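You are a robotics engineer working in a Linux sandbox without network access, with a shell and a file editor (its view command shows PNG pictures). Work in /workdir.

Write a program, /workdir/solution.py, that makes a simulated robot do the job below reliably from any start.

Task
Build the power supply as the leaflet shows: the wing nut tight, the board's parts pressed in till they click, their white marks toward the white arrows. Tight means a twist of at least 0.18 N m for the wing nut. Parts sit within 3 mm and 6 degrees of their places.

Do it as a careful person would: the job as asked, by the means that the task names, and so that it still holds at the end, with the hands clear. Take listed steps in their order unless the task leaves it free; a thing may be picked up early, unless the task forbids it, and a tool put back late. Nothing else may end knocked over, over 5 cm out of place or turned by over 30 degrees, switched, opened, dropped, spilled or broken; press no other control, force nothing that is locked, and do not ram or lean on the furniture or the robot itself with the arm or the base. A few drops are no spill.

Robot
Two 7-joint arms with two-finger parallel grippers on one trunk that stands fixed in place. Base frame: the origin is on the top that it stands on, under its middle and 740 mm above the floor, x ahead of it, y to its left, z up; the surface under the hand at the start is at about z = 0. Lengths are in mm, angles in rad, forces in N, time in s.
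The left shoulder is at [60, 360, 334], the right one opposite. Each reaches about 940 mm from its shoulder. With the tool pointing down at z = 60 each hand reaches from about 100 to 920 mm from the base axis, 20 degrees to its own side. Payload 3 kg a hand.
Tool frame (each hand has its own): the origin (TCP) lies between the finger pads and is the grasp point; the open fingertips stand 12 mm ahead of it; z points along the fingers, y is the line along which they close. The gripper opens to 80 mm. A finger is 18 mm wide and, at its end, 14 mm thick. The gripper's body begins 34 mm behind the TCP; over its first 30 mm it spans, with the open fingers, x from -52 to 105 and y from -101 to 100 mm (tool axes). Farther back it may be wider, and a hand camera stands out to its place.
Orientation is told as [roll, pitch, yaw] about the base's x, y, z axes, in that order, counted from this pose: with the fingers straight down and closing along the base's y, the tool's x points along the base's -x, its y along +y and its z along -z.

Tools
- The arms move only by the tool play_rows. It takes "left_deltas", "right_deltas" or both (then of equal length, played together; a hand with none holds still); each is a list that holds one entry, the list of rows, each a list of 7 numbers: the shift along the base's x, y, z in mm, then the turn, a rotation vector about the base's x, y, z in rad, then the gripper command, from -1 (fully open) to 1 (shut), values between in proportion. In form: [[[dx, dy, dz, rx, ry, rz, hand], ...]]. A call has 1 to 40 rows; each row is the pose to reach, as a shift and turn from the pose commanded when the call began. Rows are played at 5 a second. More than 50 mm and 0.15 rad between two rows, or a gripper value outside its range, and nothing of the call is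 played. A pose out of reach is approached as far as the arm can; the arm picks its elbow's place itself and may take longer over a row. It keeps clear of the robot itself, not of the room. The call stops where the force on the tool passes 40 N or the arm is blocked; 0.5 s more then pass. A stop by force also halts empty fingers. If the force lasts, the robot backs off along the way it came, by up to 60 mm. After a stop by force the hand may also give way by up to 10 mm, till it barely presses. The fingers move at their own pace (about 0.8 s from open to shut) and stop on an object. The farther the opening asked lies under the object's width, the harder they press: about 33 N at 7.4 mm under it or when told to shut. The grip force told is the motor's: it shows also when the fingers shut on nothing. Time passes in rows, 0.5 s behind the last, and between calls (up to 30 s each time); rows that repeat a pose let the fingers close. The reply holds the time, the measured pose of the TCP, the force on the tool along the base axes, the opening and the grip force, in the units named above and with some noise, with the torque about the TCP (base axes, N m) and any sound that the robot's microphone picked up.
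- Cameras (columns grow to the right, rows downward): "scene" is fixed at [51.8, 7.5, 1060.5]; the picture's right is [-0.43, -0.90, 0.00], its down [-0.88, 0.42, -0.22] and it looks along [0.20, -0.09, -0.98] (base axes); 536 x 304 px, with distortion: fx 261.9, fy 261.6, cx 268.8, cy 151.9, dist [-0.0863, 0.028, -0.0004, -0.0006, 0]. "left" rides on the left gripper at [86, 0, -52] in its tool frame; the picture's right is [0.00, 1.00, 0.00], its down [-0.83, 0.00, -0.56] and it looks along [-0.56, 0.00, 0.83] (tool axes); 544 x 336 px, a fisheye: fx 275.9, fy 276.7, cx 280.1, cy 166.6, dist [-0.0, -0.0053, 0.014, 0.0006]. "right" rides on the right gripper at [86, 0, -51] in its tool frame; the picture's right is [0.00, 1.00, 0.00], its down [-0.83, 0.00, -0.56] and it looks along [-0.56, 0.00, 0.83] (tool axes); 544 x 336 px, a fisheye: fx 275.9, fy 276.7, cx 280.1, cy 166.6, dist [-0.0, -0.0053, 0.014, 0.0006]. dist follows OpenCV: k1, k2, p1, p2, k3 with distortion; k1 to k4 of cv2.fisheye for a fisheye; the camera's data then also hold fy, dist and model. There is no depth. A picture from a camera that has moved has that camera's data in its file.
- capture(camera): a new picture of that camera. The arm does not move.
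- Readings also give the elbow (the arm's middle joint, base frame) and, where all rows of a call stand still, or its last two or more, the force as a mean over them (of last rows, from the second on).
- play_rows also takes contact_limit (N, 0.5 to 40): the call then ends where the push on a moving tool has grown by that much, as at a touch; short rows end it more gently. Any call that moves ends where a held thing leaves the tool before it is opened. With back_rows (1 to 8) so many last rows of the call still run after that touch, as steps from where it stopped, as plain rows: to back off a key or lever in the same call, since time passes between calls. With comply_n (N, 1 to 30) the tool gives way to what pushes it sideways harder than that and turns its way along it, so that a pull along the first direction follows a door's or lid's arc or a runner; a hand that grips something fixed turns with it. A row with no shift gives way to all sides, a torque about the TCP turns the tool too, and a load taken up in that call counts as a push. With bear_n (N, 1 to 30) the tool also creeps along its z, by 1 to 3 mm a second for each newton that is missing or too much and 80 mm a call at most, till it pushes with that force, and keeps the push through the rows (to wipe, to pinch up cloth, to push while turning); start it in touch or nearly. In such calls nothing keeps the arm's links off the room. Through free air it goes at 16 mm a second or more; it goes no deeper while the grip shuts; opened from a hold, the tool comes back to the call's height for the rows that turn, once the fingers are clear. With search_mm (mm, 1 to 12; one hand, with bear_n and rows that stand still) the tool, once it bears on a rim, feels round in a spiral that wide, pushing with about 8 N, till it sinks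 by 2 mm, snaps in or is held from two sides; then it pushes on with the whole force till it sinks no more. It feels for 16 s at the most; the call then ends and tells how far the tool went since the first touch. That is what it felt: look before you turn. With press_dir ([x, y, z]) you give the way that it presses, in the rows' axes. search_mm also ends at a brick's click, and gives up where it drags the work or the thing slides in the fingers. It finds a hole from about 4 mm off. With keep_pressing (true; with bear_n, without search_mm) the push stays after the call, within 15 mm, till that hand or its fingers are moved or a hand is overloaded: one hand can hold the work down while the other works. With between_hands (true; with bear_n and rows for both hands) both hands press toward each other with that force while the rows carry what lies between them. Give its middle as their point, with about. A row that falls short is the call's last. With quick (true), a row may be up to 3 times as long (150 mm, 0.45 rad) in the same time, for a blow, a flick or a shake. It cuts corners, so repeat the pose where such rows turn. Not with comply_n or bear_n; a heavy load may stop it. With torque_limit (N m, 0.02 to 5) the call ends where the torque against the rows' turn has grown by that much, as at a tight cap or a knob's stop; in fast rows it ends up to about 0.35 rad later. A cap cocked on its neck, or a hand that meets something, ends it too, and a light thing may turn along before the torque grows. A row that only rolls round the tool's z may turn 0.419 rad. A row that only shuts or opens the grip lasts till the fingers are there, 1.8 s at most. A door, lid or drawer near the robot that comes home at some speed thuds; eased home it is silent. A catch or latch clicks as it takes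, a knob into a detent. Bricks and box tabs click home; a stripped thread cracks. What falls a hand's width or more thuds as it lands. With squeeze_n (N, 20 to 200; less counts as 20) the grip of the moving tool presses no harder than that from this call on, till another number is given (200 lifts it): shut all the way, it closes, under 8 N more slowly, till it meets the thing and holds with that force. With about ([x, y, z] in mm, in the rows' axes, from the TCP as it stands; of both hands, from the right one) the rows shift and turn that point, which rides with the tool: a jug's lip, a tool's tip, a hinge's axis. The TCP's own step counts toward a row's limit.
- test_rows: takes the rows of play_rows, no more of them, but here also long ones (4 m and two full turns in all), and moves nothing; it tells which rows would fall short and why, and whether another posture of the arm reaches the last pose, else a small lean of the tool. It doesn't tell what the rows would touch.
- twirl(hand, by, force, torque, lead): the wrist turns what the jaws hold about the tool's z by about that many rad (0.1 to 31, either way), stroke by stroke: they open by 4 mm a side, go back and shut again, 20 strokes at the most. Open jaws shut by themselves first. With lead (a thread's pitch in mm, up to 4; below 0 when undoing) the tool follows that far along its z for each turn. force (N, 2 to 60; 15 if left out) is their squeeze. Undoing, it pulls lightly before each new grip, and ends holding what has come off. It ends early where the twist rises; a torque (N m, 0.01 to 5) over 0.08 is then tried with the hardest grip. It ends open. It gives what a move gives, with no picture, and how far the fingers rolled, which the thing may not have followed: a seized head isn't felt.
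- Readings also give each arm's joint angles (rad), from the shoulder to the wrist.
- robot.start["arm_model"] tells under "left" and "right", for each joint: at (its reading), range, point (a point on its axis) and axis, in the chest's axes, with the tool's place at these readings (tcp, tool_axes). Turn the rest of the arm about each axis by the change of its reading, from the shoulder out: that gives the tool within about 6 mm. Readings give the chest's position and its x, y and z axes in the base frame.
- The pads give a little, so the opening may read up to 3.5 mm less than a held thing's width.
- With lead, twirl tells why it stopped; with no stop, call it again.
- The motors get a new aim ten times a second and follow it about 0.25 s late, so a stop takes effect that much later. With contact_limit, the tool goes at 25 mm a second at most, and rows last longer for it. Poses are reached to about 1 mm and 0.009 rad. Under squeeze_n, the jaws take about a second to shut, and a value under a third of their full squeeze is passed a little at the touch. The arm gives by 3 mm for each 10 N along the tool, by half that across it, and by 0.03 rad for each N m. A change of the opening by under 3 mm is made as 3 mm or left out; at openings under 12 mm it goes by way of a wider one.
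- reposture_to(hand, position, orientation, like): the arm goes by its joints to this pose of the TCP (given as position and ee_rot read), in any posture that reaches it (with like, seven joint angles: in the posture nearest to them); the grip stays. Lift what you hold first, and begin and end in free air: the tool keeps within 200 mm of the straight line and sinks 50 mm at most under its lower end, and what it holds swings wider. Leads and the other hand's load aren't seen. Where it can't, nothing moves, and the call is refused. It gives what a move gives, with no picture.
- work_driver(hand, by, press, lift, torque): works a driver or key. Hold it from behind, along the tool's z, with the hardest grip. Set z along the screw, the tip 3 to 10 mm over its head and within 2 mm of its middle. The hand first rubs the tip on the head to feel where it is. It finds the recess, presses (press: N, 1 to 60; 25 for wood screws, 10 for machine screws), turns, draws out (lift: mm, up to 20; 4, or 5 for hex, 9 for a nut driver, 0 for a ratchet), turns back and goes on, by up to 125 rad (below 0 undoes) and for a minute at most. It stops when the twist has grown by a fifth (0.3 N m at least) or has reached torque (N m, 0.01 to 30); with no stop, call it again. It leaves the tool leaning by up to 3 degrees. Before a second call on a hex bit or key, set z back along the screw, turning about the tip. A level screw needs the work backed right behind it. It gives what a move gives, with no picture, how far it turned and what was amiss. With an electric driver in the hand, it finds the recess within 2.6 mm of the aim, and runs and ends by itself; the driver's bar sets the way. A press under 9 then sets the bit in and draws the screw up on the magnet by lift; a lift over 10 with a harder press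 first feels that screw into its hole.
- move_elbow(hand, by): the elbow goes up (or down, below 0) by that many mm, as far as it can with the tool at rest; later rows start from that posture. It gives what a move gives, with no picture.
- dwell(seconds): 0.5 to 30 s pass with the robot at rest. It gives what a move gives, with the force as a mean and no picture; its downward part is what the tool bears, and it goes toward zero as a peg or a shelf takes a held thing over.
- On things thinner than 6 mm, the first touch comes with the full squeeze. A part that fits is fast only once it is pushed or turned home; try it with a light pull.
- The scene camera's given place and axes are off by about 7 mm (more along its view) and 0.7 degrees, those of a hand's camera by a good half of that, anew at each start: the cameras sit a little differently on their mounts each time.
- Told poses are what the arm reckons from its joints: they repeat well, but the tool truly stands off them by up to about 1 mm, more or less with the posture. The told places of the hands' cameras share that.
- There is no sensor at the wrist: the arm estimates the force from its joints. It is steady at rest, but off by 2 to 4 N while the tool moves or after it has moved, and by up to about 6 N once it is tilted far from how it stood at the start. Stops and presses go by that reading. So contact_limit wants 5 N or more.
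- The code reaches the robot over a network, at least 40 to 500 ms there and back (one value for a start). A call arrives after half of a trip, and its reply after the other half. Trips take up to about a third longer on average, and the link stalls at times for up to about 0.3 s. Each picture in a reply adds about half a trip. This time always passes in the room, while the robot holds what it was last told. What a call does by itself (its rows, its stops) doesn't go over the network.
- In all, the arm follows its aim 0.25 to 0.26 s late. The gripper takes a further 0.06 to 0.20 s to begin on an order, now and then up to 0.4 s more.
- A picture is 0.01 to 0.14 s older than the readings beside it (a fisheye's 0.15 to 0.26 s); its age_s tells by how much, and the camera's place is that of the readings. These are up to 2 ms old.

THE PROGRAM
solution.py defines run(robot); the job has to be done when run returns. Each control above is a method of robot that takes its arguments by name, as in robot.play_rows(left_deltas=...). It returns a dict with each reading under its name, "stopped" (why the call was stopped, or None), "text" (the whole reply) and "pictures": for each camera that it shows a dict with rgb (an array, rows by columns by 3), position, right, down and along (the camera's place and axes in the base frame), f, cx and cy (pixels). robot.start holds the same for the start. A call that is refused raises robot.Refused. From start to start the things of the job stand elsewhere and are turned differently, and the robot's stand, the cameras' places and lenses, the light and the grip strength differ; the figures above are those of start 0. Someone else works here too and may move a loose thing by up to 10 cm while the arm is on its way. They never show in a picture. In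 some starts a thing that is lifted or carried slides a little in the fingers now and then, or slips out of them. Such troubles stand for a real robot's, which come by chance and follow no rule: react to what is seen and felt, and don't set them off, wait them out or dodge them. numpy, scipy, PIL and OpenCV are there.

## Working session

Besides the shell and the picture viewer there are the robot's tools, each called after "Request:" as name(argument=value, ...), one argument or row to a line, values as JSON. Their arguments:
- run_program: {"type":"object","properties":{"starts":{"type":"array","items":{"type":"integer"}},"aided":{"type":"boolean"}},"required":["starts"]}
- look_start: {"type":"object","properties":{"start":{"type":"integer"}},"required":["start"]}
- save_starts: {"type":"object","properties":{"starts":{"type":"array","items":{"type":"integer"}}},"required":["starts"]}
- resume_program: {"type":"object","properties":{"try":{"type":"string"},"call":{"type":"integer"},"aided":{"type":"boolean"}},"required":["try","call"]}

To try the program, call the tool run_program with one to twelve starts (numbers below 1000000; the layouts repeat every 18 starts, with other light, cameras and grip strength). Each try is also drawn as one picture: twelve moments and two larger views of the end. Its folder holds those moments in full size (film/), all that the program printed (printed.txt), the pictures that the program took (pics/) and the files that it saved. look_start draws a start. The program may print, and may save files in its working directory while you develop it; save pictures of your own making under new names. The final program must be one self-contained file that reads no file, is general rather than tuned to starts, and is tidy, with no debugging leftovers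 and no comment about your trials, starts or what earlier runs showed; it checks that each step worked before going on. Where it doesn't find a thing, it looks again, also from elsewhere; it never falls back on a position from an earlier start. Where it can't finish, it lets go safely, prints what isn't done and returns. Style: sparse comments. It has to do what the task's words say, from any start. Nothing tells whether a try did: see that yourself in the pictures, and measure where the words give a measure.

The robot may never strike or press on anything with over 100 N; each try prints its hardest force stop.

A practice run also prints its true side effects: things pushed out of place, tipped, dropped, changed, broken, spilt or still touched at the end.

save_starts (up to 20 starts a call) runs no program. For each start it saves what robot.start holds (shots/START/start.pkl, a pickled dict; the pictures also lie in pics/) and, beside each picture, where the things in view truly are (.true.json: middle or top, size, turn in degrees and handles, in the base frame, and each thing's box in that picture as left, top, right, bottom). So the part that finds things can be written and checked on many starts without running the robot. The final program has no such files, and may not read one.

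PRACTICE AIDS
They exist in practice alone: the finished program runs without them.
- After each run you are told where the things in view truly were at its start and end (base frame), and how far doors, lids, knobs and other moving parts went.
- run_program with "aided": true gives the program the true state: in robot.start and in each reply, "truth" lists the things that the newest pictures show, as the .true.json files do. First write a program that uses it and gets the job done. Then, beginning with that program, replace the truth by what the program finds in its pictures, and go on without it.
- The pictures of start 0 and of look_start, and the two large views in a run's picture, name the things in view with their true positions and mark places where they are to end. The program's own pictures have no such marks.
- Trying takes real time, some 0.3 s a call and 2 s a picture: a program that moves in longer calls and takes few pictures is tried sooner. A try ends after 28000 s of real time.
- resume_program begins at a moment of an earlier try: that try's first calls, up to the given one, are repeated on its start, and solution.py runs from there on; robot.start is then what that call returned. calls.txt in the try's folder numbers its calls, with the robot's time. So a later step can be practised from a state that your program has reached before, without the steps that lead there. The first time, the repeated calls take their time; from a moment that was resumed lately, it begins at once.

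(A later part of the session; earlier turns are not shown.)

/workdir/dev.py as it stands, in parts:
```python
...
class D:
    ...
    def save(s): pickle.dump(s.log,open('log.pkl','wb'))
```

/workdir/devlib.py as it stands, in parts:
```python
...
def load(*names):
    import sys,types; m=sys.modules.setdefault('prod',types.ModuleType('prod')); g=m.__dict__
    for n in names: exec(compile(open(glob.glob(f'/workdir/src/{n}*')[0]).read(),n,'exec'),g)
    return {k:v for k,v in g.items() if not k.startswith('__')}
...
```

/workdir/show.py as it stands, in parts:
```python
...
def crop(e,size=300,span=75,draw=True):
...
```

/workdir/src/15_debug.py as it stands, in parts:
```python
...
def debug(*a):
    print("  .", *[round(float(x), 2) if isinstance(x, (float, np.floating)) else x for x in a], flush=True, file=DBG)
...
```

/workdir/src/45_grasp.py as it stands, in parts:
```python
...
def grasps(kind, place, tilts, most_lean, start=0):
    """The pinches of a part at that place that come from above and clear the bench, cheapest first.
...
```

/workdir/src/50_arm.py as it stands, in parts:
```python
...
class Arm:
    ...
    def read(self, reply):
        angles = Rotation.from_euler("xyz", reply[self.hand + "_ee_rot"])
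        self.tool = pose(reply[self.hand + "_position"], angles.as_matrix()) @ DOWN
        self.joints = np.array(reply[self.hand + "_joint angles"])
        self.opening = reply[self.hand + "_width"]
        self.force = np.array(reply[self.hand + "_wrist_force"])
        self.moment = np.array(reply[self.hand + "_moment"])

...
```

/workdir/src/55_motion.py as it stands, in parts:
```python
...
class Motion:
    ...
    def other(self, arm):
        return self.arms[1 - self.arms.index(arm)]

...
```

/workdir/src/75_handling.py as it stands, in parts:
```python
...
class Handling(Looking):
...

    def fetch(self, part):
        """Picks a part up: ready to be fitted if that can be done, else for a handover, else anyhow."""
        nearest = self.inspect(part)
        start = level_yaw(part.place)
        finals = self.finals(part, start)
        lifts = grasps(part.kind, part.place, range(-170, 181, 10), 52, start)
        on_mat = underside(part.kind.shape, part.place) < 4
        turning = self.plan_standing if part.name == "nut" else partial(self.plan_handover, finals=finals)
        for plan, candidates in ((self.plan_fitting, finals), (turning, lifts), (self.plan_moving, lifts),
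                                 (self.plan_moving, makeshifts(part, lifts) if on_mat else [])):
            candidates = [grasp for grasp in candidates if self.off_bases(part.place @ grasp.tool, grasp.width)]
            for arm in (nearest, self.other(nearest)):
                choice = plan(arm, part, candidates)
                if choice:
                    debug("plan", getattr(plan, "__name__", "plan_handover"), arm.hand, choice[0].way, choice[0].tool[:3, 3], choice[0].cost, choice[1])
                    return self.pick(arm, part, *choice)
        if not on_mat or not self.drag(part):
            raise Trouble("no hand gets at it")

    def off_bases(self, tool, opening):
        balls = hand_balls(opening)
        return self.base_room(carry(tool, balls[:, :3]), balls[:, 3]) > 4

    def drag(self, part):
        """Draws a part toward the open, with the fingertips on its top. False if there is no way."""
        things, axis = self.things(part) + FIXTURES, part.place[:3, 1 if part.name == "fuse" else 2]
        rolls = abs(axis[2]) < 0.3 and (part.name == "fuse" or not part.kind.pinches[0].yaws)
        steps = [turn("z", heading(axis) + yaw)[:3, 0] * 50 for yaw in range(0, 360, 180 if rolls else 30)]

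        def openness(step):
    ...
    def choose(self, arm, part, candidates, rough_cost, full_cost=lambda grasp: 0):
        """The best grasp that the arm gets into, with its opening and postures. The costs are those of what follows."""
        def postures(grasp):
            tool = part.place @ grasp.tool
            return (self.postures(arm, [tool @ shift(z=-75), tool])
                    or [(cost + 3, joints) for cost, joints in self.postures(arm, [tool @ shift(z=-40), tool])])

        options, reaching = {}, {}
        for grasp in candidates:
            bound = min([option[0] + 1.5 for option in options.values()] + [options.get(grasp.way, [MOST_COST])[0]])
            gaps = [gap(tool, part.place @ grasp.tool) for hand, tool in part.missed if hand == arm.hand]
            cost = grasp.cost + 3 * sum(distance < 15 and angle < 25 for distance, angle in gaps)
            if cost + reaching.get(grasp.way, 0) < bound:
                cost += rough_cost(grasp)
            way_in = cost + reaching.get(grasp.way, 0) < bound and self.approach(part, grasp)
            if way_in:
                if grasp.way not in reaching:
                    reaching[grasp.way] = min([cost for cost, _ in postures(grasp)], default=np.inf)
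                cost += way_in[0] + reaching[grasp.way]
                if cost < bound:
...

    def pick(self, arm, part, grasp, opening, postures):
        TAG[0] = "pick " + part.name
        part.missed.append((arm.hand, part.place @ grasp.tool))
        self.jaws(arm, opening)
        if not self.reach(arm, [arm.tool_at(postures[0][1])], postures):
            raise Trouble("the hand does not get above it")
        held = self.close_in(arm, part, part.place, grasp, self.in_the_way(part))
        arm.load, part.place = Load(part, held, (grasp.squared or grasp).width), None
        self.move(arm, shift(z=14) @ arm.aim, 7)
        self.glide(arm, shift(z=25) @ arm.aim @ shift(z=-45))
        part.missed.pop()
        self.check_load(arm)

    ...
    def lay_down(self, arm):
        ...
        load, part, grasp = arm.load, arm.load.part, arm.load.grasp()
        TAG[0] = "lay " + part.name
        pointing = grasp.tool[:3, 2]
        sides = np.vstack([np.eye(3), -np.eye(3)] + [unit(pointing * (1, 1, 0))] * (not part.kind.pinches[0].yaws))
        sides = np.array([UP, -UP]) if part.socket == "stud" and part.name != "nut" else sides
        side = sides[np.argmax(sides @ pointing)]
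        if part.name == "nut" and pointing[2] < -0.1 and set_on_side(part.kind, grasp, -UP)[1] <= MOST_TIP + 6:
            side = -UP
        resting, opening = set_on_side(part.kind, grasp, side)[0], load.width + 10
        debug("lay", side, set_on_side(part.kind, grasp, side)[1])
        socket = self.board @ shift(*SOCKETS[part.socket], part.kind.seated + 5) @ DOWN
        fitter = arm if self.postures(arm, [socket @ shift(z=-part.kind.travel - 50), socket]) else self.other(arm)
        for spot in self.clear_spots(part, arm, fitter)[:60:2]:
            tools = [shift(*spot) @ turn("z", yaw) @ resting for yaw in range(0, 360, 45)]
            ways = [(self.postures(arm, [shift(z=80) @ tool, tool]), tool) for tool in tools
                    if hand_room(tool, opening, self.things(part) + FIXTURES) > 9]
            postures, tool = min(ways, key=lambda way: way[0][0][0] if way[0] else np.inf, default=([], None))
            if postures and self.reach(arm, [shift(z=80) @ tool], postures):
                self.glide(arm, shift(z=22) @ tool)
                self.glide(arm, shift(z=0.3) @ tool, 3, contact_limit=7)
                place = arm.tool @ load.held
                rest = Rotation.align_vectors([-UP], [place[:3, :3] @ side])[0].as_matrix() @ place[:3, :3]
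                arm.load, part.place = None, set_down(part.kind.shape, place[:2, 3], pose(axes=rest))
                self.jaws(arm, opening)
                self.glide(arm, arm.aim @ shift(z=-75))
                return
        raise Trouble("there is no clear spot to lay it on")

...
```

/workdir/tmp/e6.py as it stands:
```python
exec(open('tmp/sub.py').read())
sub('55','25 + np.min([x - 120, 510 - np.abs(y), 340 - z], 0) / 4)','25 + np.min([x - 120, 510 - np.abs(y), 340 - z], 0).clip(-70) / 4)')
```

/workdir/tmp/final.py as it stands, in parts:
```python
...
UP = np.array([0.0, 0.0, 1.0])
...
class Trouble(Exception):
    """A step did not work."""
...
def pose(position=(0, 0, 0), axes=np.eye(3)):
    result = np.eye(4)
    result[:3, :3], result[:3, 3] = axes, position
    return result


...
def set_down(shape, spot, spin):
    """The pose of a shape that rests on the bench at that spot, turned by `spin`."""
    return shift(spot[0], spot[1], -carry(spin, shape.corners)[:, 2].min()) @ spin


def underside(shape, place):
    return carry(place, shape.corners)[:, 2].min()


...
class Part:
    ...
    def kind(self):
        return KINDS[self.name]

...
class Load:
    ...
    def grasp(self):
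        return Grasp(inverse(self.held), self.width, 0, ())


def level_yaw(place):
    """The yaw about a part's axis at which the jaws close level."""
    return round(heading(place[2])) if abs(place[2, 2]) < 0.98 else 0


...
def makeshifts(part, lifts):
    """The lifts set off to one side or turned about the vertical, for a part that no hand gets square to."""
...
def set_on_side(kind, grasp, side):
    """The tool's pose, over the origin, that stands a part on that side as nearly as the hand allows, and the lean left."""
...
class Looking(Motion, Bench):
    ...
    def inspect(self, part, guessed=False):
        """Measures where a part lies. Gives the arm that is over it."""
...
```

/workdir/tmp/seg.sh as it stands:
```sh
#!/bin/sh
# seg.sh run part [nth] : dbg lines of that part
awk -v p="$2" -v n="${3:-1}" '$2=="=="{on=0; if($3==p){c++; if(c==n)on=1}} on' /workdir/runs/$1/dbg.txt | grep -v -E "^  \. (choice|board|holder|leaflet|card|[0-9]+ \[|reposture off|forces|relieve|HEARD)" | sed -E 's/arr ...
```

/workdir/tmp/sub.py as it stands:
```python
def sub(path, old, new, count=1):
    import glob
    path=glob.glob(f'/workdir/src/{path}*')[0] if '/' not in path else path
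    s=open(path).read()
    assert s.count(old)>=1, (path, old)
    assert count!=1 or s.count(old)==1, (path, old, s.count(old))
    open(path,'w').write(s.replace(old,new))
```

Request:
run_program(
  starts=[50,51,52,53,54,55],
)

```text
start 50: the program ran to its end; ended at 872 s after 496 calls; force stops 0; side effects: none; picture: runs/036_start50/film.png
truly, at the start (base frame, mm): transformer seat middle [62.0, 188.0, 8.0], turned 59.0 degrees; toroid transformer middle [406.0, 319.0, 14.0], turned 89.0 degrees; clamp disc middle [423.0, 141.0, 8.0], turned 14.0 degrees; can capacitor middle [314.0, -418.0, 13.0], turned -78.0 degrees; can capacitor middle [405.0, -414.0, 13.0], turned -91.0 degrees; regulator card middle [198.0, -308.0, 35.0], turned -78.0 degrees; heat sink middle [301.0, -192.0, 11.0], turned -132.0 degrees; cartridge fuse middle [451.0, -232.0, 5.0], turned -152.0 degrees; plug-in relay middle [405.0, -62.0, 14.0], turned -43.0 degrees; pointer knob middle [392.0, -184.0, 10.0], turned 109.0 degrees; terminal plug middle [179.0, -171.0, 8.0], turned -141.0 degrees; power supply leaflet middle [579.0, 89.0, 133.0], turned -90.0 degrees; power supply chassis middle [285.0, 20.0, 30.0], turned -90.0 degrees
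truly, at the end (base frame, mm): transformer seat middle [286.0, 132.0, 16.0], turned -1.0 degrees; toroid transformer middle [286.0, 132.0, 26.0], turned 59.0 degrees; clamp disc middle [286.0, 132.0, 42.0], turned -14.0 degrees; wing nut middle [369.0, 117.0, 8.0], turned -65.0 degrees; can capacitor middle [314.0, -418.0, 13.0], turned -78.0 degrees; can capacitor middle [405.0, -414.0, 13.0], turned -91.0 degrees; regulator card middle [198.0, -308.0, 35.0], turned -78.0 degrees; heat sink middle [301.0, -192.0, 11.0], turned -132.0 degrees; cartridge fuse middle [451.0, -232.0, 5.0], turned -152.0 degrees; plug-in relay middle [405.0, -62.0, 14.0], turned -43.0 degrees; pointer knob middle [392.0, -184.0, 10.0], turned 109.0 degrees; terminal plug middle [179.0, -171.0, 8.0], turned -141.0 degrees
Stopped: it slipped out of the jaws.
Not done: nut (not fitted), capacitor (not fitted), capacitor (not fitted), card (not fitted), sink (not fitted), fuse (not fitted), relay (not fitted), knob (not fitted), plug (not fitted)

start 51: the program ran to its end; ended at 1637 s after 789 calls; force stops 0; side effects: none; picture: runs/036_start51/film.png
truly, at the start (base frame, mm): transformer seat middle [295.0, 305.0, 8.0], turned 165.0 degrees; toroid transformer middle [413.0, 280.0, 14.0], turned -100.0 degrees; clamp disc middle [303.0, 452.0, 8.0], turned -46.0 degrees; wing nut middle [429.0, 376.0, 7.0], turned 95.0 degrees; can capacitor middle [544.0, -380.0, 13.0], turned -24.0 degrees; regulator card middle [385.0, -315.0, 35.0], turned -88.0 degrees; heat sink middle [284.0, -276.0, 11.0], turned 175.0 degrees; cartridge fuse middle [514.0, -293.0, 5.0], turned -86.0 degrees; plug-in relay middle [263.0, -97.0, 14.0], turned 102.0 degrees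; pointer knob middle [559.0, -205.0, 10.0], turned -125.0 degrees; terminal plug middle [349.0, -438.0, 9.0], turned 63.0 degrees; parts holder middle [389.0, -342.0, 11.0], turned -88.0 degrees; power supply leaflet middle [628.0, 119.0, 133.0], turned -92.0 degrees; power supply chassis middle [385.0, 20.0, 30.0], turned -90.0 degrees
truly, at the end (base frame, mm): transformer seat middle [385.0, 132.0, 16.0], turned 76.0 degrees; toroid transformer middle [386.0, 131.0, 26.0], turned -128.0 degrees; clamp disc middle [386.0, 132.0, 41.0], turned -165.0 degrees; wing nut middle [385.0, 132.0, 57.0], turned 108.0 degrees; can capacitor middle [421.0, 2.0, 40.0], turned -89.0 degrees; can capacitor middle [421.0, 54.0, 40.0], turned -90.0 degrees; regulator card middle [419.0, -49.0, 41.0], turned -90.0 degrees; heat sink middle [421.0, -104.0, 31.0], turned 90.0 degrees; cartridge fuse middle [349.0, 55.0, 30.0], turned -90.0 degrees; plug-in relay middle [349.0, 2.0, 36.0], turned -91.0 degrees; pointer knob middle [349.0, -50.0, 35.0], turned -89.0 degrees; terminal plug middle [349.0, -103.0, 31.0], turned -90.0 degrees
The power supply is built.

start 52: the program ran to its end; ended at 1398 s after 797 calls; force stops 0; side effects: none; picture: runs/036_start52/film.png
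truly, at the start (base frame, mm): transformer seat middle [284.0, 374.0, 8.0], turned 159.0 degrees; toroid transformer middle [467.0, 280.0, 14.0], turned -99.0 degrees; clamp disc middle [492.0, 386.0, 8.0], turned 162.0 degrees; wing nut middle [384.0, 234.0, 7.0], turned -22.0 degrees; can capacitor middle [433.0, -269.0, 13.0], turned 168.0 degrees; can capacitor middle [442.0, 76.0, 13.0], turned -166.0 degrees; regulator card middle [274.0, -266.0, 35.0], turned -92.0 degrees; heat sink middle [554.0, -196.0, 11.0], turned -77.0 degrees; cartridge fuse middle [464.0, -327.0, 5.0], turned 164.0 degrees; plug-in relay middle [463.0, -63.0, 14.0], turned -98.0 degrees; pointer knob middle [421.0, -459.0, 10.0], turned -151.0 degrees; terminal plug middle [321.0, -218.0, 8.0], turned 150.0 degrees; power supply leaflet middle [618.0, 96.0, 133.0], turned -90.0 degrees; power supply chassis middle [335.0, 20.0, 30.0], turned -90.0 degrees
truly, at the end (base frame, mm): transformer seat middle [335.0, 132.0, 16.0], turned 157.0 degrees; toroid transformer middle [335.0, 131.0, 26.0], turned -157.0 degrees; clamp disc middle [335.0, 132.0, 41.0], turned 96.0 degrees; wing nut middle [335.0, 133.0, 57.0], turned 71.0 degrees; can capacitor middle [371.0, 3.0, 40.0], turned -90.0 degrees; can capacitor middle [371.0, 55.0, 40.0], turned -90.0 degrees; regulator card middle [369.0, -49.0, 41.0], turned -89.0 degrees; heat sink middle [371.0, -103.0, 31.0], turned -90.0 degrees; cartridge fuse middle [299.0, 55.0, 30.0], turned -90.0 degrees; plug-in relay middle [299.0, 3.0, 36.0], turned -90.0 degrees; pointer knob middle [299.0, -49.0, 35.0], turned -87.0 degrees; terminal plug middle [299.0, -104.0, 31.0], turned -90.0 degrees
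The power supply is built.

start 53: the program ran to its end; ended at 1540 s after 789 calls; force stops 0; side effects: none; picture: runs/036_start53/film.png
truly, at the start (base frame, mm): transformer seat middle [548.0, 364.0, 8.0], turned 52.0 degrees; toroid transformer middle [190.0, 65.0, 14.0], turned 58.0 degrees; clamp disc middle [407.0, 185.0, 8.0], turned 60.0 degrees; wing nut middle [502.0, 116.0, 7.0], turned 100.0 degrees; can capacitor middle [531.0, -111.0, 13.0], turned -102.0 degrees; can capacitor middle [580.0, -485.0, 13.0], turned -127.0 degrees; regulator card middle [353.0, -365.0, 35.0], turned -82.0 degrees; heat sink middle [254.0, -250.0, 11.0], turned 84.0 degrees; cartridge fuse middle [437.0, -440.0, 5.0], turned 13.0 degrees; plug-in relay middle [441.0, -329.0, 14.0], turned 150.0 degrees; pointer knob middle [189.0, -481.0, 10.0], turned -46.0 degrees; terminal plug middle [541.0, -240.0, 8.0], turned 134.0 degrees; parts holder middle [360.0, -392.0, 11.0], turned -82.0 degrees; power supply leaflet middle [681.0, -71.0, 133.0], turned -90.0 degrees; power supply chassis middle [385.0, -80.0, 30.0], turned -90.0 degrees
truly, at the end (base frame, mm): transformer seat middle [384.0, 32.0, 16.0], turned -36.0 degrees; toroid transformer middle [385.0, 32.0, 26.0], turned 89.0 degrees; clamp disc middle [384.0, 32.0, 41.0], turned -35.0 degrees; wing nut middle [384.0, 32.0, 57.0], turned 21.0 degrees; can capacitor middle [418.0, -98.0, 40.0], turned -91.0 degrees; can capacitor middle [419.0, -46.0, 40.0], turned -89.0 degrees; regulator card middle [415.0, -150.0, 41.0], turned -90.0 degrees; heat sink middle [417.0, -205.0, 31.0], turned -91.0 degrees; cartridge fuse middle [347.0, -45.0, 30.0], turned 89.0 degrees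; plug-in relay middle [346.0, -97.0, 36.0], turned -91.0 degrees; pointer knob middle [345.0, -149.0, 35.0], turned -87.0 degrees; terminal plug middle [345.0, -204.0, 31.0], turned -90.0 degrees
The power supply is built.

start 54: the program ran to its end; ended at 1338 s after 760 calls; force stops 0; side effects: none; picture: runs/036_start54/film.png
truly, at the start (base frame, mm): transformer seat middle [231.0, 24.0, 8.0], turned 139.0 degrees; toroid transformer middle [536.0, 197.0, 14.0], turned 49.0 degrees; clamp disc middle [346.0, 183.0, 8.0], turned -91.0 degrees; wing nut middle [184.0, 117.0, 7.0], turned -140.0 degrees; can capacitor middle [512.0, -295.0, 13.0], turned -115.0 degrees; can capacitor middle [538.0, -52.0, 13.0], turned 71.0 degrees; regulator card middle [417.0, -403.0, 35.0], turned -90.0 degrees; heat sink middle [320.0, -553.0, 11.0], turned -148.0 degrees; cartridge fuse middle [486.0, -549.0, 5.0], turned -155.0 degrees; plug-in relay middle [264.0, -340.0, 14.0], turned 25.0 degrees; pointer knob middle [462.0, -286.0, 10.0], turned -93.0 degrees; terminal plug middle [552.0, -516.0, 8.0], turned -17.0 degrees; power supply leaflet middle [671.0, -143.0, 133.0], turned -88.0 degrees; parts holder middle [420.0, -431.0, 11.0], turned -90.0 degrees; power supply chassis middle [385.0, -80.0, 30.0], turned -90.0 degrees
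truly, at the end (base frame, mm): transformer seat middle [386.0, 33.0, 16.0], turned 168.0 degrees; toroid transformer middle [386.0, 32.0, 26.0], turned -10.0 degrees; clamp disc middle [386.0, 33.0, 41.0], turned -95.0 degrees; wing nut middle [385.0, 33.0, 57.0], turned 93.0 degrees; can capacitor middle [421.0, -97.0, 40.0], turned -91.0 degrees; regulator card middle [419.0, -149.0, 41.0], turned -90.0 degrees; heat sink middle [421.0, -203.0, 31.0], turned 90.0 degrees; cartridge fuse middle [349.0, -45.0, 30.0], turned -90.0 degrees; plug-in relay middle [349.0, -97.0, 36.0], turned -90.0 degrees; pointer knob middle [349.0, -149.0, 35.0], turned -88.0 degrees; terminal plug middle [349.0, -204.0, 31.0], turned -90.0 degrees
The power supply is built.

start 55: the program ran to its end; ended at 1278 s after 691 calls; force stops 0; side effects: none; picture: runs/036_start55/film.png
truly, at the start (base frame, mm): transformer seat middle [465.0, 452.0, 8.0], turned 172.0 degrees; toroid transformer middle [196.0, 138.0, 14.0], turned -172.0 degrees; clamp disc middle [428.0, 262.0, 8.0], turned 26.0 degrees; wing nut middle [607.0, 292.0, 7.0], turned 82.0 degrees; can capacitor middle [607.0, -318.0, 13.0], turned -22.0 degrees; can capacitor middle [516.0, -355.0, 13.0], turned -137.0 degrees; regulator card middle [400.0, -265.0, 35.0], turned -98.0 degrees; heat sink middle [372.0, -451.0, 11.0], turned 170.0 degrees; cartridge fuse middle [255.0, -150.0, 5.0], turned 30.0 degrees; plug-in relay middle [266.0, -375.0, 14.0], turned 73.0 degrees; pointer knob middle [530.0, -260.0, 10.0], turned 169.0 degrees; terminal plug middle [530.0, -163.0, 8.0], turned 162.0 degrees; power supply leaflet middle [662.0, 2.0, 133.0], turned -89.0 degrees;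 parts holder middle [399.0, -293.0, 11.0], turned -98.0 degrees; power supply chassis middle [385.0, 20.0, 30.0], turned -90.0 degrees
truly, at the end (base frame, mm): transformer seat middle [382.0, 134.0, 16.0], turned 51.0 degrees; toroid transformer middle [382.0, 135.0, 26.0], turned 97.0 degrees; clamp disc middle [382.0, 134.0, 41.0], turned -7.0 degrees; wing nut middle [381.0, 134.0, 57.0], turned 109.0 degrees; can capacitor middle [418.0, 56.0, 40.0], turned -89.0 degrees; can capacitor middle [419.0, 4.0, 40.0], turned -89.0 degrees; regulator card middle [418.0, -47.0, 41.0], turned -89.0 degrees; heat sink middle [421.0, -102.0, 31.0], turned 91.0 degrees; cartridge fuse middle [346.0, 56.0, 30.0], turned -89.0 degrees; plug-in relay middle [347.0, 3.0, 36.0], turned -89.0 degrees; pointer knob middle [348.0, -49.0, 35.0], turned -89.0 degrees; terminal plug middle [349.0, -103.0, 31.0], turned -89.0 degrees
The power supply is built.
```

View /workdir/runs/036_start50/film.png

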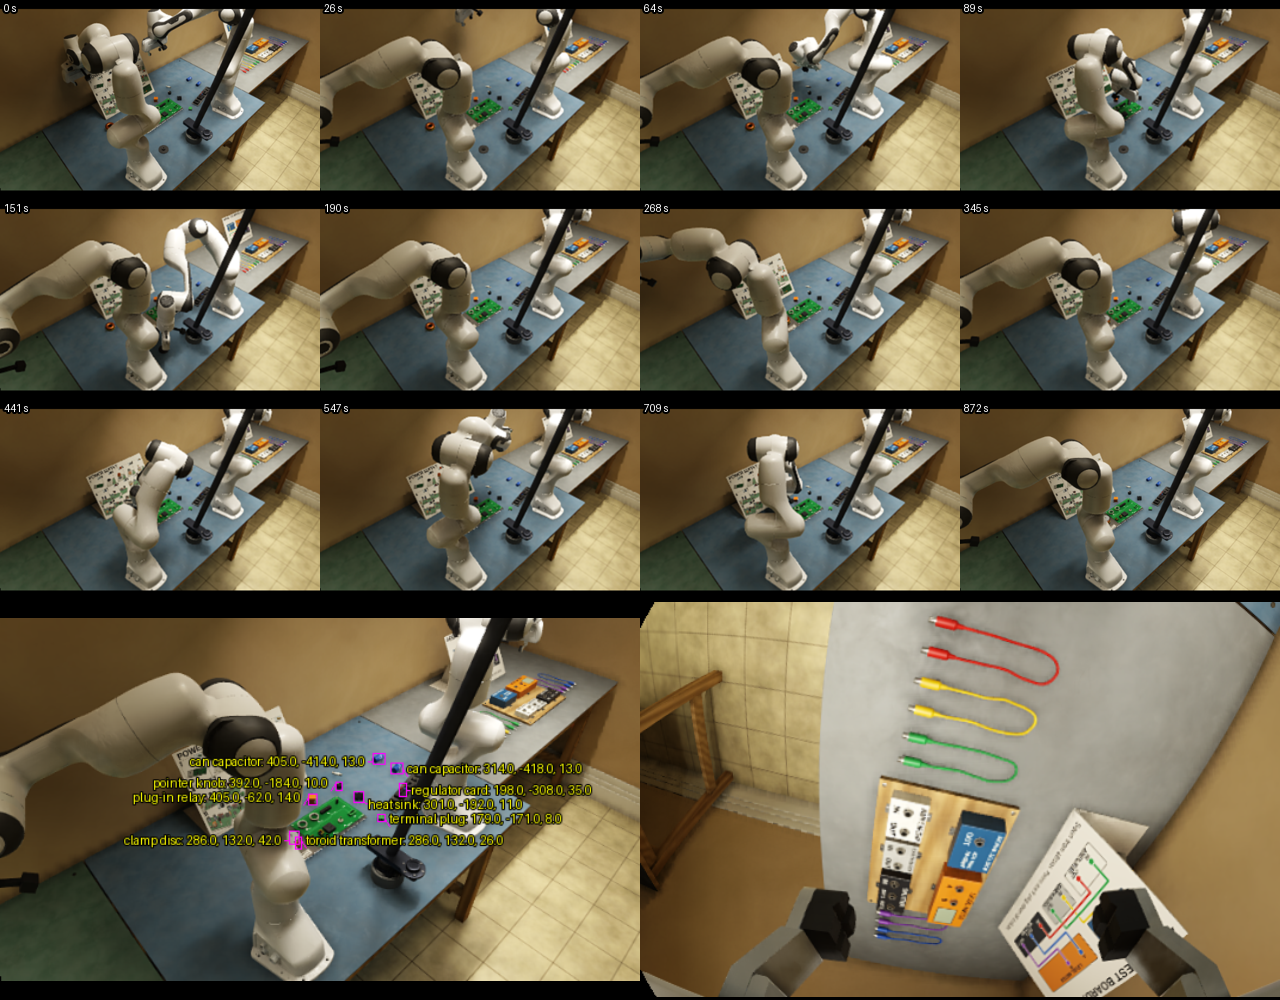

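```bash
cd /workdir && ls runs/036_start50 runs/036_start50/pics | head -30; ls runs/036_start50/pics | wc -l; sed -n 175,496p runs/036_start50/calls.txt | awk '{printf "%s:%s:%s ", $1,$2,substr($4,1,4)}' | fold -w 200
```

```text
runs/036_start50:
calls.txt
film
film.png
pics
printed.txt
solution.py

runs/036_start50/pics:
000_left.json
000_left.png
000_right.json
000_right.png
000_scene.json
000_scene.png
007_left.json
007_left.png
009_left.json
009_left.png
012_left.json
012_left.png
014_left.json
014_left.png
016_left.json
016_left.png
024_right.json
024_right.png
026_right.json
026_right.png
029_right.json
268
175:337.7:play 176:337.8:capt 177:340.2:repo 178:342.9:repo 179:344.8:repo 180:346.4:repo 181:348.3:repo 182:350.8:repo 183:353.6:repo 184:355.6:repo 185:355.8:capt 186:357.6:repo 187:360.9:repo 188:3
61.1:capt 189:366.9:play 190:368.9:repo 191:370.7:repo 192:373.1:repo 193:375.6:repo 194:375.8:capt 195:377.4:play 196:377.6:capt 197:379.6:play 198:381.2:play 199:381.4:capt 200:383.0:play 201:384.4:
play 202:385.9:play 203:386.1:capt 204:389.9:repo 205:391.9:repo 206:394.0:repo 207:395.2:play 208:397.7:play 209:399.1:play 210:400.6:play 211:402.5:repo 212:404.5:repo 213:404.6:capt 214:406.6:repo 
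215:408.5:repo 216:408.7:capt 217:417.9:play 218:419.8:repo 219:422.4:repo 220:422.5:capt 221:424.1:play 222:424.3:capt 223:426.3:play 224:428.0:play 225:428.1:capt 226:429.7:play 227:431.2:play 228:4
32.8:play 229:433.0:capt 230:435.6:repo 231:436.8:play 232:439.3:play 233:440.8:play 234:442.2:play 235:444.1:repo 236:446.0:repo 237:447.8:repo 238:447.9:capt 239:451.4:repo 240:451.5:capt 241:456.8:
play 242:458.6:repo 243:458.8:capt 244:460.4:play 245:460.6:capt 246:462.6:play 247:464.2:play 248:464.4:capt 249:466.0:play 250:467.4:play 251:469.4:play 252:469.6:capt 253:471.8:repo 254:473.0:play 
255:475.1:play 256:477.3:dwel 257:479.2:play 258:480.9:repo 259:482.6:repo 260:484.4:repo 261:486.2:repo 262:488.2:play 263:491.1:repo 264:493.9:repo 265:494.1:capt 266:496.9:repo 267:497.1:capt 268:4
98.8:repo 269:499.0:capt 270:501.2:repo 271:501.4:capt 272:502.9:repo 273:503.1:capt 274:505.0:repo 275:506.9:repo 276:508.4:play 277:511.1:repo 278:513.2:repo 279:513.3:capt 280:515.2:repo 281:515.3:
capt 282:517.9:repo 283:518.1:capt 284:520.7:repo 285:520.9:capt 286:523.2:repo 287:523.3:capt 288:535.2:repo 289:537.8:repo 290:540.6:repo 291:542.6:repo 292:544.2:repo 293:546.5:repo 294:549.2:repo 
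295:549.4:capt 296:551.5:repo 297:553.8:repo 298:553.9:capt 299:559.2:repo 300:559.4:capt 301:562.7:repo 302:562.8:capt 303:568.1:play 304:570.3:repo 305:570.5:capt 306:572.1:play 307:572.2:capt 308:5
74.2:play 309:575.9:play 310:576.1:capt 311:577.7:play 312:579.1:play 313:580.6:play 314:580.7:capt 315:582.6:repo 316:583.9:play 317:586.3:play 318:587.8:play 319:589.3:play 320:591.0:repo 321:591.2:
capt 322:593.3:repo 323:595.3:repo 324:595.4:capt 325:604.6:play 326:606.9:repo 327:607.0:capt 328:608.6:play 329:608.8:capt 330:610.9:play 331:612.5:play 332:612.7:capt 333:614.3:play 334:615.7:play 
335:617.2:play 336:617.4:capt 337:619.3:repo 338:620.6:play 339:623.0:play 340:624.5:play 341:626.0:play 342:627.8:repo 343:628.0:capt 344:631.1:repo 345:631.3:capt 346:636.7:play 347:638.9:repo 348:6
39.1:capt 349:640.7:play 350:640.9:capt 351:642.9:play 352:644.6:play 353:644.7:capt 354:646.3:play 355:647.8:play 356:649.3:play 357:649.5:capt 358:651.6:repo 359:652.9:play 360:655.4:play 361:656.8:
play 362:658.3:play 363:660.0:repo 364:660.2:capt 365:662.2:repo 366:664.1:repo 367:664.2:capt 368:669.2:play 369:671.4:repo 370:671.5:capt 371:673.2:play 372:673.3:capt 373:675.3:play 374:677.0:play 
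375:677.2:capt 376:678.8:play 377:680.3:play 378:681.7:play 379:681.9:capt 380:683.9:repo 381:685.2:play 382:687.7:play 383:689.1:play 384:690.6:play 385:692.3:repo 386:692.5:capt 387:695.7:repo 388:6
95.8:capt 389:704.8:play 390:707.0:repo 391:707.2:capt 392:708.9:play 393:709.0:capt 394:711.0:play 395:712.7:play 396:712.9:capt 397:714.5:play 398:715.9:play 399:717.4:play 400:717.6:capt 401:719.4:
repo 402:720.7:play 403:723.2:play 404:724.6:play 405:726.1:play 406:728.0:repo 407:728.1:capt 408:730.3:repo 409:732.2:repo 410:732.4:capt 411:737.1:play 412:739.2:repo 413:739.3:capt 414:740.9:play 
415:741.1:capt 416:743.1:play 417:744.8:play 418:745.0:capt 419:746.5:play 420:748.0:play 421:749.5:play 422:749.6:capt 423:751.4:repo 424:752.7:play 425:755.2:play 426:756.7:play 427:758.1:play 428:7
60.0:repo 429:760.1:capt 430:762.1:repo 431:764.2:repo 432:764.4:capt 433:772.6:play 434:774.8:repo 435:774.9:capt 436:776.5:play 437:776.7:capt 438:778.7:play 439:780.4:play 440:780.5:capt 441:782.4:
play 442:783.8:play 443:785.3:play 444:785.4:capt 445:787.2:repo 446:788.5:play 447:791.0:play 448:792.4:play 449:793.9:play 450:795.8:repo 451:796.0:capt 452:799.1:repo 453:799.3:capt 454:807.7:play 
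455:809.9:repo 456:810.1:capt 457:811.7:play 458:811.9:capt 459:813.9:play 460:815.5:play 461:815.7:capt 462:817.5:play 463:819.0:play 464:820.5:play 465:820.8:capt 466:822.6:repo 467:823.9:play 468:8
26.3:play 469:827.8:play 470:829.3:play 471:830.9:repo 472:831.1:capt 473:833.1:repo 474:835.0:repo 475:835.2:capt 476:843.3:play 477:845.4:repo 478:845.6:capt 479:847.2:play 480:847.3:capt 481:849.3:
play 482:851.0:play 483:851.2:capt 484:852.8:play 485:854.3:play 486:855.7:play 487:855.9:capt 488:858.8:repo 489:860.7:repo 490:862.2:repo 491:863.5:repo 492:865.7:dwel 493:867.6:repo 494:869.5:repo 
495:872.1:repo 
```

```bash
cd /workdir && cat > tmp/pics.py <<'E'
import sys,glob,json,numpy as np
from PIL import Image,ImageDraw
run,lo,hi=sys.argv[1],int(sys.argv[2]),int(sys.argv[3]); W=int(sys.argv[4]) if len(sys.argv)>4 else 200
fs=[f for f in sorted(glob.glob(f'runs/{run}/pics/*.png')) if lo<=int(f.split('/')[-1].split('_')[0])<=hi]
n=7; S=200
im=Image.new('RGB',(n*S,S*((len(fs)+n-1)//n)))
for k,f in enumerate(fs):
    p=Image.open(f).convert('RGB'); j=json.load(open(f[:-4]+'.json'))
    c=(280,190); p=p.crop((c[0]-W//2,c[1]-W//2,c[0]+W//2,c[1]+W//2)).resize((S,S),Image.BICUBIC) if W else p.resize((S,S*336//544))
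    ImageDraw.Draw(p).text((2,2),f.split('/')[-1][:5]+' '+str(np.round(j['position']).astype(int)),fill='yellow')
    im.paste(p,(k%n*S,k//n*S))
im.save('tmp/a.png')
E
python tmp/pics.py 036_start50 185 388 170; cat runs/036_start50/pics/194_*.json
```

```text
cat: 'runs/036_start50/pics/194_*.json': No such file or directory
```

View /workdir/tmp/a.png

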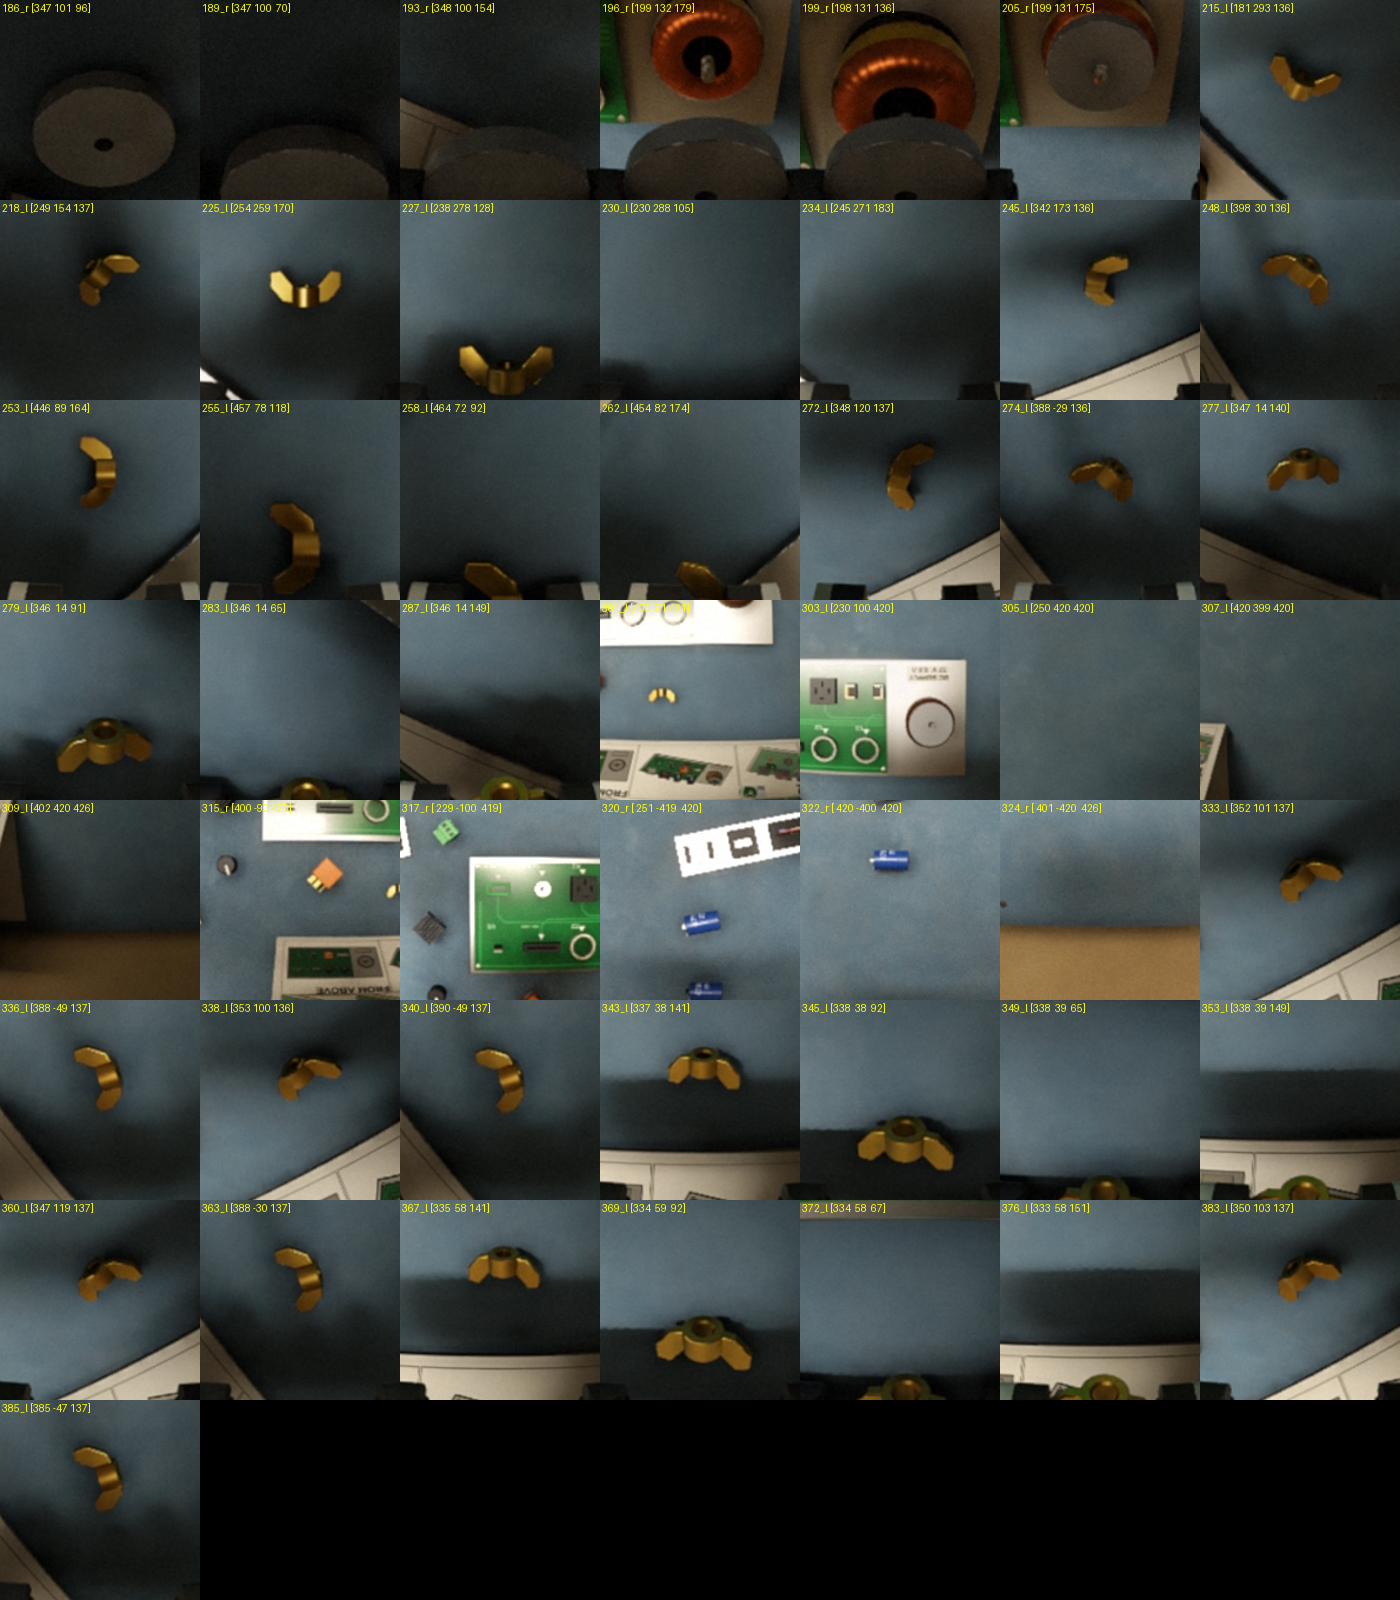

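```bash
cd /workdir && ls -d runs/*_start14 runs/*_start32; tmp/seg.sh 030_start32 nut 1 170 | grep -v 'reposture off\|locate\|astray None\|stroke' | head -40; OMP_NUM_THREADS=1 python tmp/dry.py "[14,32,50,68]" nut v | cut -c1-200
```

```text
runs/018_start14
runs/029_start32
choice left (1, 0, -50) 8.27881596365414 0
plan plan_standing left (1, 0, -50) [-8.81  0.    5.89] 2.7580651801061586 47.2
lay [-0. -0. -1.] 21
choice left (0, 90, 0) 4.88376900619178 inf
choice left (0, 270, 0) 5.357375804073483 inf
choice right (0, 90, 0) 4.587668364432935 0.9005767956748676
plan plan_fitting right (0, 90, 0) [-0.  -0.   7.1] 3.4131782193561264 26.4
14 nut vl2 staL lay21 vl2 fitR 8s
choice left (2, 0, -50) 3.153882788403985 0
plan plan_moving left (2, 0, -50) [-8.81 -2.39 -2.4 ] 1.3107715268476492 25
lay [1. 0. 0.] 0
choice left (1, 180, 70) 9.656513490921927 0
plan plan_standing left (1, 180, 70) [-8.93  0.    5.75] 3.0062291350206554 47.2
lay [-0. -0. -1.] 15
choice left (0, 270, 0) 5.221582541868694 inf
choice left (0, 90, 0) 5.698787196299152 inf
choice right (0, 270, 0) 2.7363815352943432 1.1314797948954034
plan plan_fitting right (0, 270, 0) [0.  0.  4.1] 2.3664731382212834 26.4
32 nut vl2 movL short:pick214 lay0 vl2 staL lay15 vl2 fitR 10s
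choice left (2, 0, -50) 3.153882788403985 0
plan plan_moving left (2, 0, -50) [-8.81 -2.39 -2.4 ] 1.3107715268476492 25
lay [1. 0. 0.] 0
choice left (1, 180, 70) 9.656513490921927 0
plan plan_standing left (1, 180, 70) [-8.93  0.    5.75] 3.0062291350206554 47.2
lay [-0. -0. -1.] 15
choice left (0, 270, 0) 5.221582541868694 inf
choice left (0, 90, 0) 5.698787196299152 inf
choice right (0, 270, 0) 2.7363815352943432 1.1314797948954034
plan plan_fitting right (0, 270, 0) [0.  0.  4.1] 2.3664731382212834 26.4
50 nut vl2 movL short:pick214 lay0 vl2 staL lay15 vl2 fitR 10s
choice left (1, 0, -50) 8.27881596365414 0
plan plan_standing left (1, 0, -50) [-8.81  0.    5.89] 2.7580651801061586 47.2
lay [-0. -0. -1.] 21
choice left (0, 90, 0) 4.88376900619178 inf
choice left (0, 270, 0) 5.357375804073483 inf
choice right (0, 90, 0) 4.587668364432935 0.9005767956748676
plan plan_fitting right (0, 90, 0) [-0.  -0.   7.1] 3.4131782193561264 26.4
68 nut vl2 staL lay21 vl2 fitR 7sawk: fatal: cannot open file `/workdir/runs/030_start32/dbg.txt' for reading: No such file or directory
```

```bash
cd /workdir && cat > tmp/e1.py <<'E'
exec(open('tmp/sub.py').read())
s=open('src/75_handling.py').read()
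a=s.index('    def fetch(self, part):'); b=s.index('    def off_bases')
s=s[:a]+'''    def fetch(self, part):
        """Picks a part up, or draws it toward the open if no hand gets at it."""
        nearest = self.inspect(part)
        on_mat = underside(part.kind.shape, part.place) < 4
        choice = self.plan_pick(part, (nearest, self.other(nearest)), 4 if on_mat else 3)
        if choice:
            self.pick(part, *choice)
        elif not on_mat or not self.drag(part):
            raise Trouble("no hand gets at it")

    def plan_pick(self, part, arms, resorts):
        """The arm, grasp, opening and postures for a pick, by the first of so many resorts that works, or None.

        The resorts are to hold it ready for fitting, ready for turning it over, squarely, and anyhow."""
        start = level_yaw(part.place)
        finals = self.finals(part, start)
        lifts = grasps(part.kind, part.place, range(-170, 181, 10), 52, start)
        turning = self.plan_standing if part.name == "nut" else partial(self.plan_handover, finals=finals)
        for plan, candidates in ((self.plan_fitting, finals), (turning, lifts), (self.plan_moving, lifts),
                                 (self.plan_moving, makeshifts(part, lifts) if resorts > 3 else []))[:resorts]:
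            candidates = [grasp for grasp in candidates if self.off_bases(part.place @ grasp.tool, grasp.width)]
            for arm in arms:
                choice = plan(arm, part, candidates)
                if choice:
                    debug("plan" if resorts > 2 else "prospect", getattr(plan, "__name__", "plan_handover"), arm.hand, choice[0].way, choice[0].tool[:3, 3], choice[0].cost, choice[1])
                    return arm, *choice
        return None

'''+s[b:]
s=s.replace("def pick(self, arm, part, grasp, opening, postures):","def pick(self, part, arm, grasp, opening, postures):")
a=s.index('        resting, opening = set_on_side'); b=s.index('\n\nMOST_COST')
s=s[:a]+'''        debug("lay", side, set_on_side(part.kind, grasp, side)[1])

        def settled(tool):
            place = tool @ load.held
            rest = Rotation.align_vectors([-UP], [place[:3, :3] @ side])[0].as_matrix() @ place[:3, :3]
            return set_down(part.kind.shape, place[:2, 3], pose(axes=rest))

        ways = self.laying_ways(arm, set_on_side(part.kind, grasp, side)[0])
        for tool, postures in chain((way for way in ways if self.leads_on(arm, settled(way[0]))), self.random.permutation(len(ways))):
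            pass
'''+s[b:]
E
sed -n '/def lay_down/,$p' src/75_handling.py | head -5; cat src/50_arm.py | sed -n 30,127p
```

```text
    def lay_down(self, arm):
        """Lays the part on a clear spot of the mat, on the side that points away from the hand; the nut upright."""
        load, part, grasp = arm.load, arm.load.part, arm.load.grasp()
        TAG[0] = "lay " + part.name
        pointing = grasp.tool[:3, 2]


def segment_distance(points, first, last):
    run = last - first
    share = np.clip(np.sum((points - first) * run, -1) / np.sum(run * run, -1), 0, 1)
    return np.linalg.norm(points - first - share[..., None] * run, axis=-1)


class Arm:
    """One arm's kinematics and its present state."""

    def __init__(self, hand, start):
        model, chest = start["arm_model"][hand], np.array(start["chest position"])
        self.hand = hand
        self.pivots, self.axes = np.array(model["point"]) + chest, unit(np.array(model["axis"]))
        self.rest, (self.low, self.high) = np.array(model["at"]), np.array(model["range"]).T
        self.rest_tool = pose(model["tcp"] + chest, Rotation.from_matrix(np.transpose(model["tool_axes"])).as_matrix())
        self.crosses = np.array([np.cross(np.eye(3), axis) for axis in self.axes])
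        self.shoulder = self.pivots[0]
        self.side = np.sign(self.shoulder[1])
        self.low, self.high = np.maximum(self.low, -MOST_BEND), np.minimum(self.high, MOST_BEND)
        spins, offsets = (each[0, CARRIERS] for each in self.links(np.zeros(7)))
        upright = LINK_BALLS[:, 1:4] * (1, -self.side, 1) + self.shoulder * (1, 1, 0)
        self.link_centres = np.einsum("ba,bac->bc", upright - offsets, spins)
        self.refused = []
        self.read(start)
        self.aim, self.asked = self.tool, self.opening
        self.mount, self.balance = TOLD_MOUNT, 1.0
        self.load = None

    def read(self, reply):
        angles = Rotation.from_euler("xyz", reply[self.hand + "_ee_rot"])
        self.tool = pose(reply[self.hand + "_position"], angles.as_matrix()) @ DOWN
        self.joints = np.array(reply[self.hand + "_joint angles"])
        self.opening = reply[self.hand + "_width"]
        self.force = np.array(reply[self.hand + "_wrist_force"])
        self.moment = np.array(reply[self.hand + "_moment"])

    def links(self, joints):
        """How each link is turned and shifted from its rest, for rows of joint angles."""
        angles = (np.atleast_2d(joints) - self.rest)[..., None, None]
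        spins = np.eye(3) + np.sin(angles) * self.crosses + (1 - np.cos(angles)) * (self.crosses @ self.crosses)
        offsets = self.pivots[..., None] - spins @ self.pivots[..., None]
        for j in range(1, 7):
            spins[:, j], offsets[:, j] = spins[:, j - 1] @ spins[:, j], spins[:, j - 1] @ offsets[:, j] + offsets[:, j - 1]
        return spins, offsets[..., 0]

    def forward(self, joints):
        """Tool positions and axes, and the joints' pivots and axes, for rows of joint angles."""
        spins, offsets = self.links(joints)
        return (spins[:, 6] @ self.rest_tool[:3, 3] + offsets[:, 6], spins[:, 6] @ self.rest_tool[:3, :3],
                (spins @ self.pivots[..., None])[..., 0] + offsets, (spins @ self.axes[..., None])[..., 0])

    def tool_at(self, joints):
        position, spin = self.forward(joints)[:2]
        return pose(position[0], spin[0])

    def solve(self, target, seeds, steps=40):
        """Joint angles near the seeds that reach the target, which of them do, and how nimble they are."""
        joints = np.atleast_2d(seeds).copy()
        for _ in range(steps):
            position, spin, pivots, axes = self.forward(joints)
            turning = Rotation.from_matrix(target[:3, :3] @ spin.transpose(0, 2, 1)).as_rotvec()
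            error = np.c_[(target[:3, 3] - position) / 400, turning]
            rates = np.concatenate([np.cross(axes, position[:, None] - pivots) / 400, axes], 2)
            square = rates.transpose(0, 2, 1) @ rates
            if np.abs(error).max() < 2e-4:
                break
            step = (rates @ np.linalg.solve(square + 1e-3 * np.eye(6), error[..., None]))[..., 0]
            step *= np.minimum(1, 0.5 / (np.abs(step).max(1, keepdims=True) + 1e-9))
            joints = np.clip(joints + step, self.low + 0.07, self.high - 0.07)
        return joints, np.linalg.norm(error, axis=1) < 2e-3, np.sqrt(np.abs(np.linalg.eigvalsh(square)[:, 0]))

    def balls(self, joints):
        """Centres and radii of the balls round the links, the hand and its load."""
        spins, offsets = self.links(joints)
        carried = np.vstack([hand_balls(self.opening)] + ([self.load.ball()] if self.load else []))
        centres = np.vstack([self.link_centres, carry(self.rest_tool, carried[:, :3])])
        carriers = np.r_[CARRIERS, [6] * len(carried)]
        return ((spins[:, carriers] @ centres[..., None])[..., 0] + offsets[:, carriers],
                np.r_[LINK_BALLS[:, 4], carried[:, 3]])

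    def parking(self, spot):
        """A posture out of the way. If the other hand is to work near this arm's base, it turns its back on the spot."""
        ahead, inward = (spot[:2] - self.shoulder[:2]) * (1, -self.side)
        if np.hypot(ahead, inward) < 290:
            return np.r_[np.clip(np.arctan2(inward, ahead) - np.pi, -2.7, -1.3), FOLDED]
        return np.r_[min(self.joints[0], -1.3) if np.abs(self.joints[1:] - FOLDED).max() < 0.2 else -1.3, FOLDED]


FOLDED = np.array([-0.15, 0, 2.05, 0, 1.2, 0])
MOST_BEND = np.array([4, 4, 2.1, 2.91, 4, 4, 4])


def camera_pose(picture):
    axes = np.c_[picture["right"], picture["down"], picture["along"]]
    return pose(picture["position"], Rotation.from_matrix(axes).as_matrix())
```

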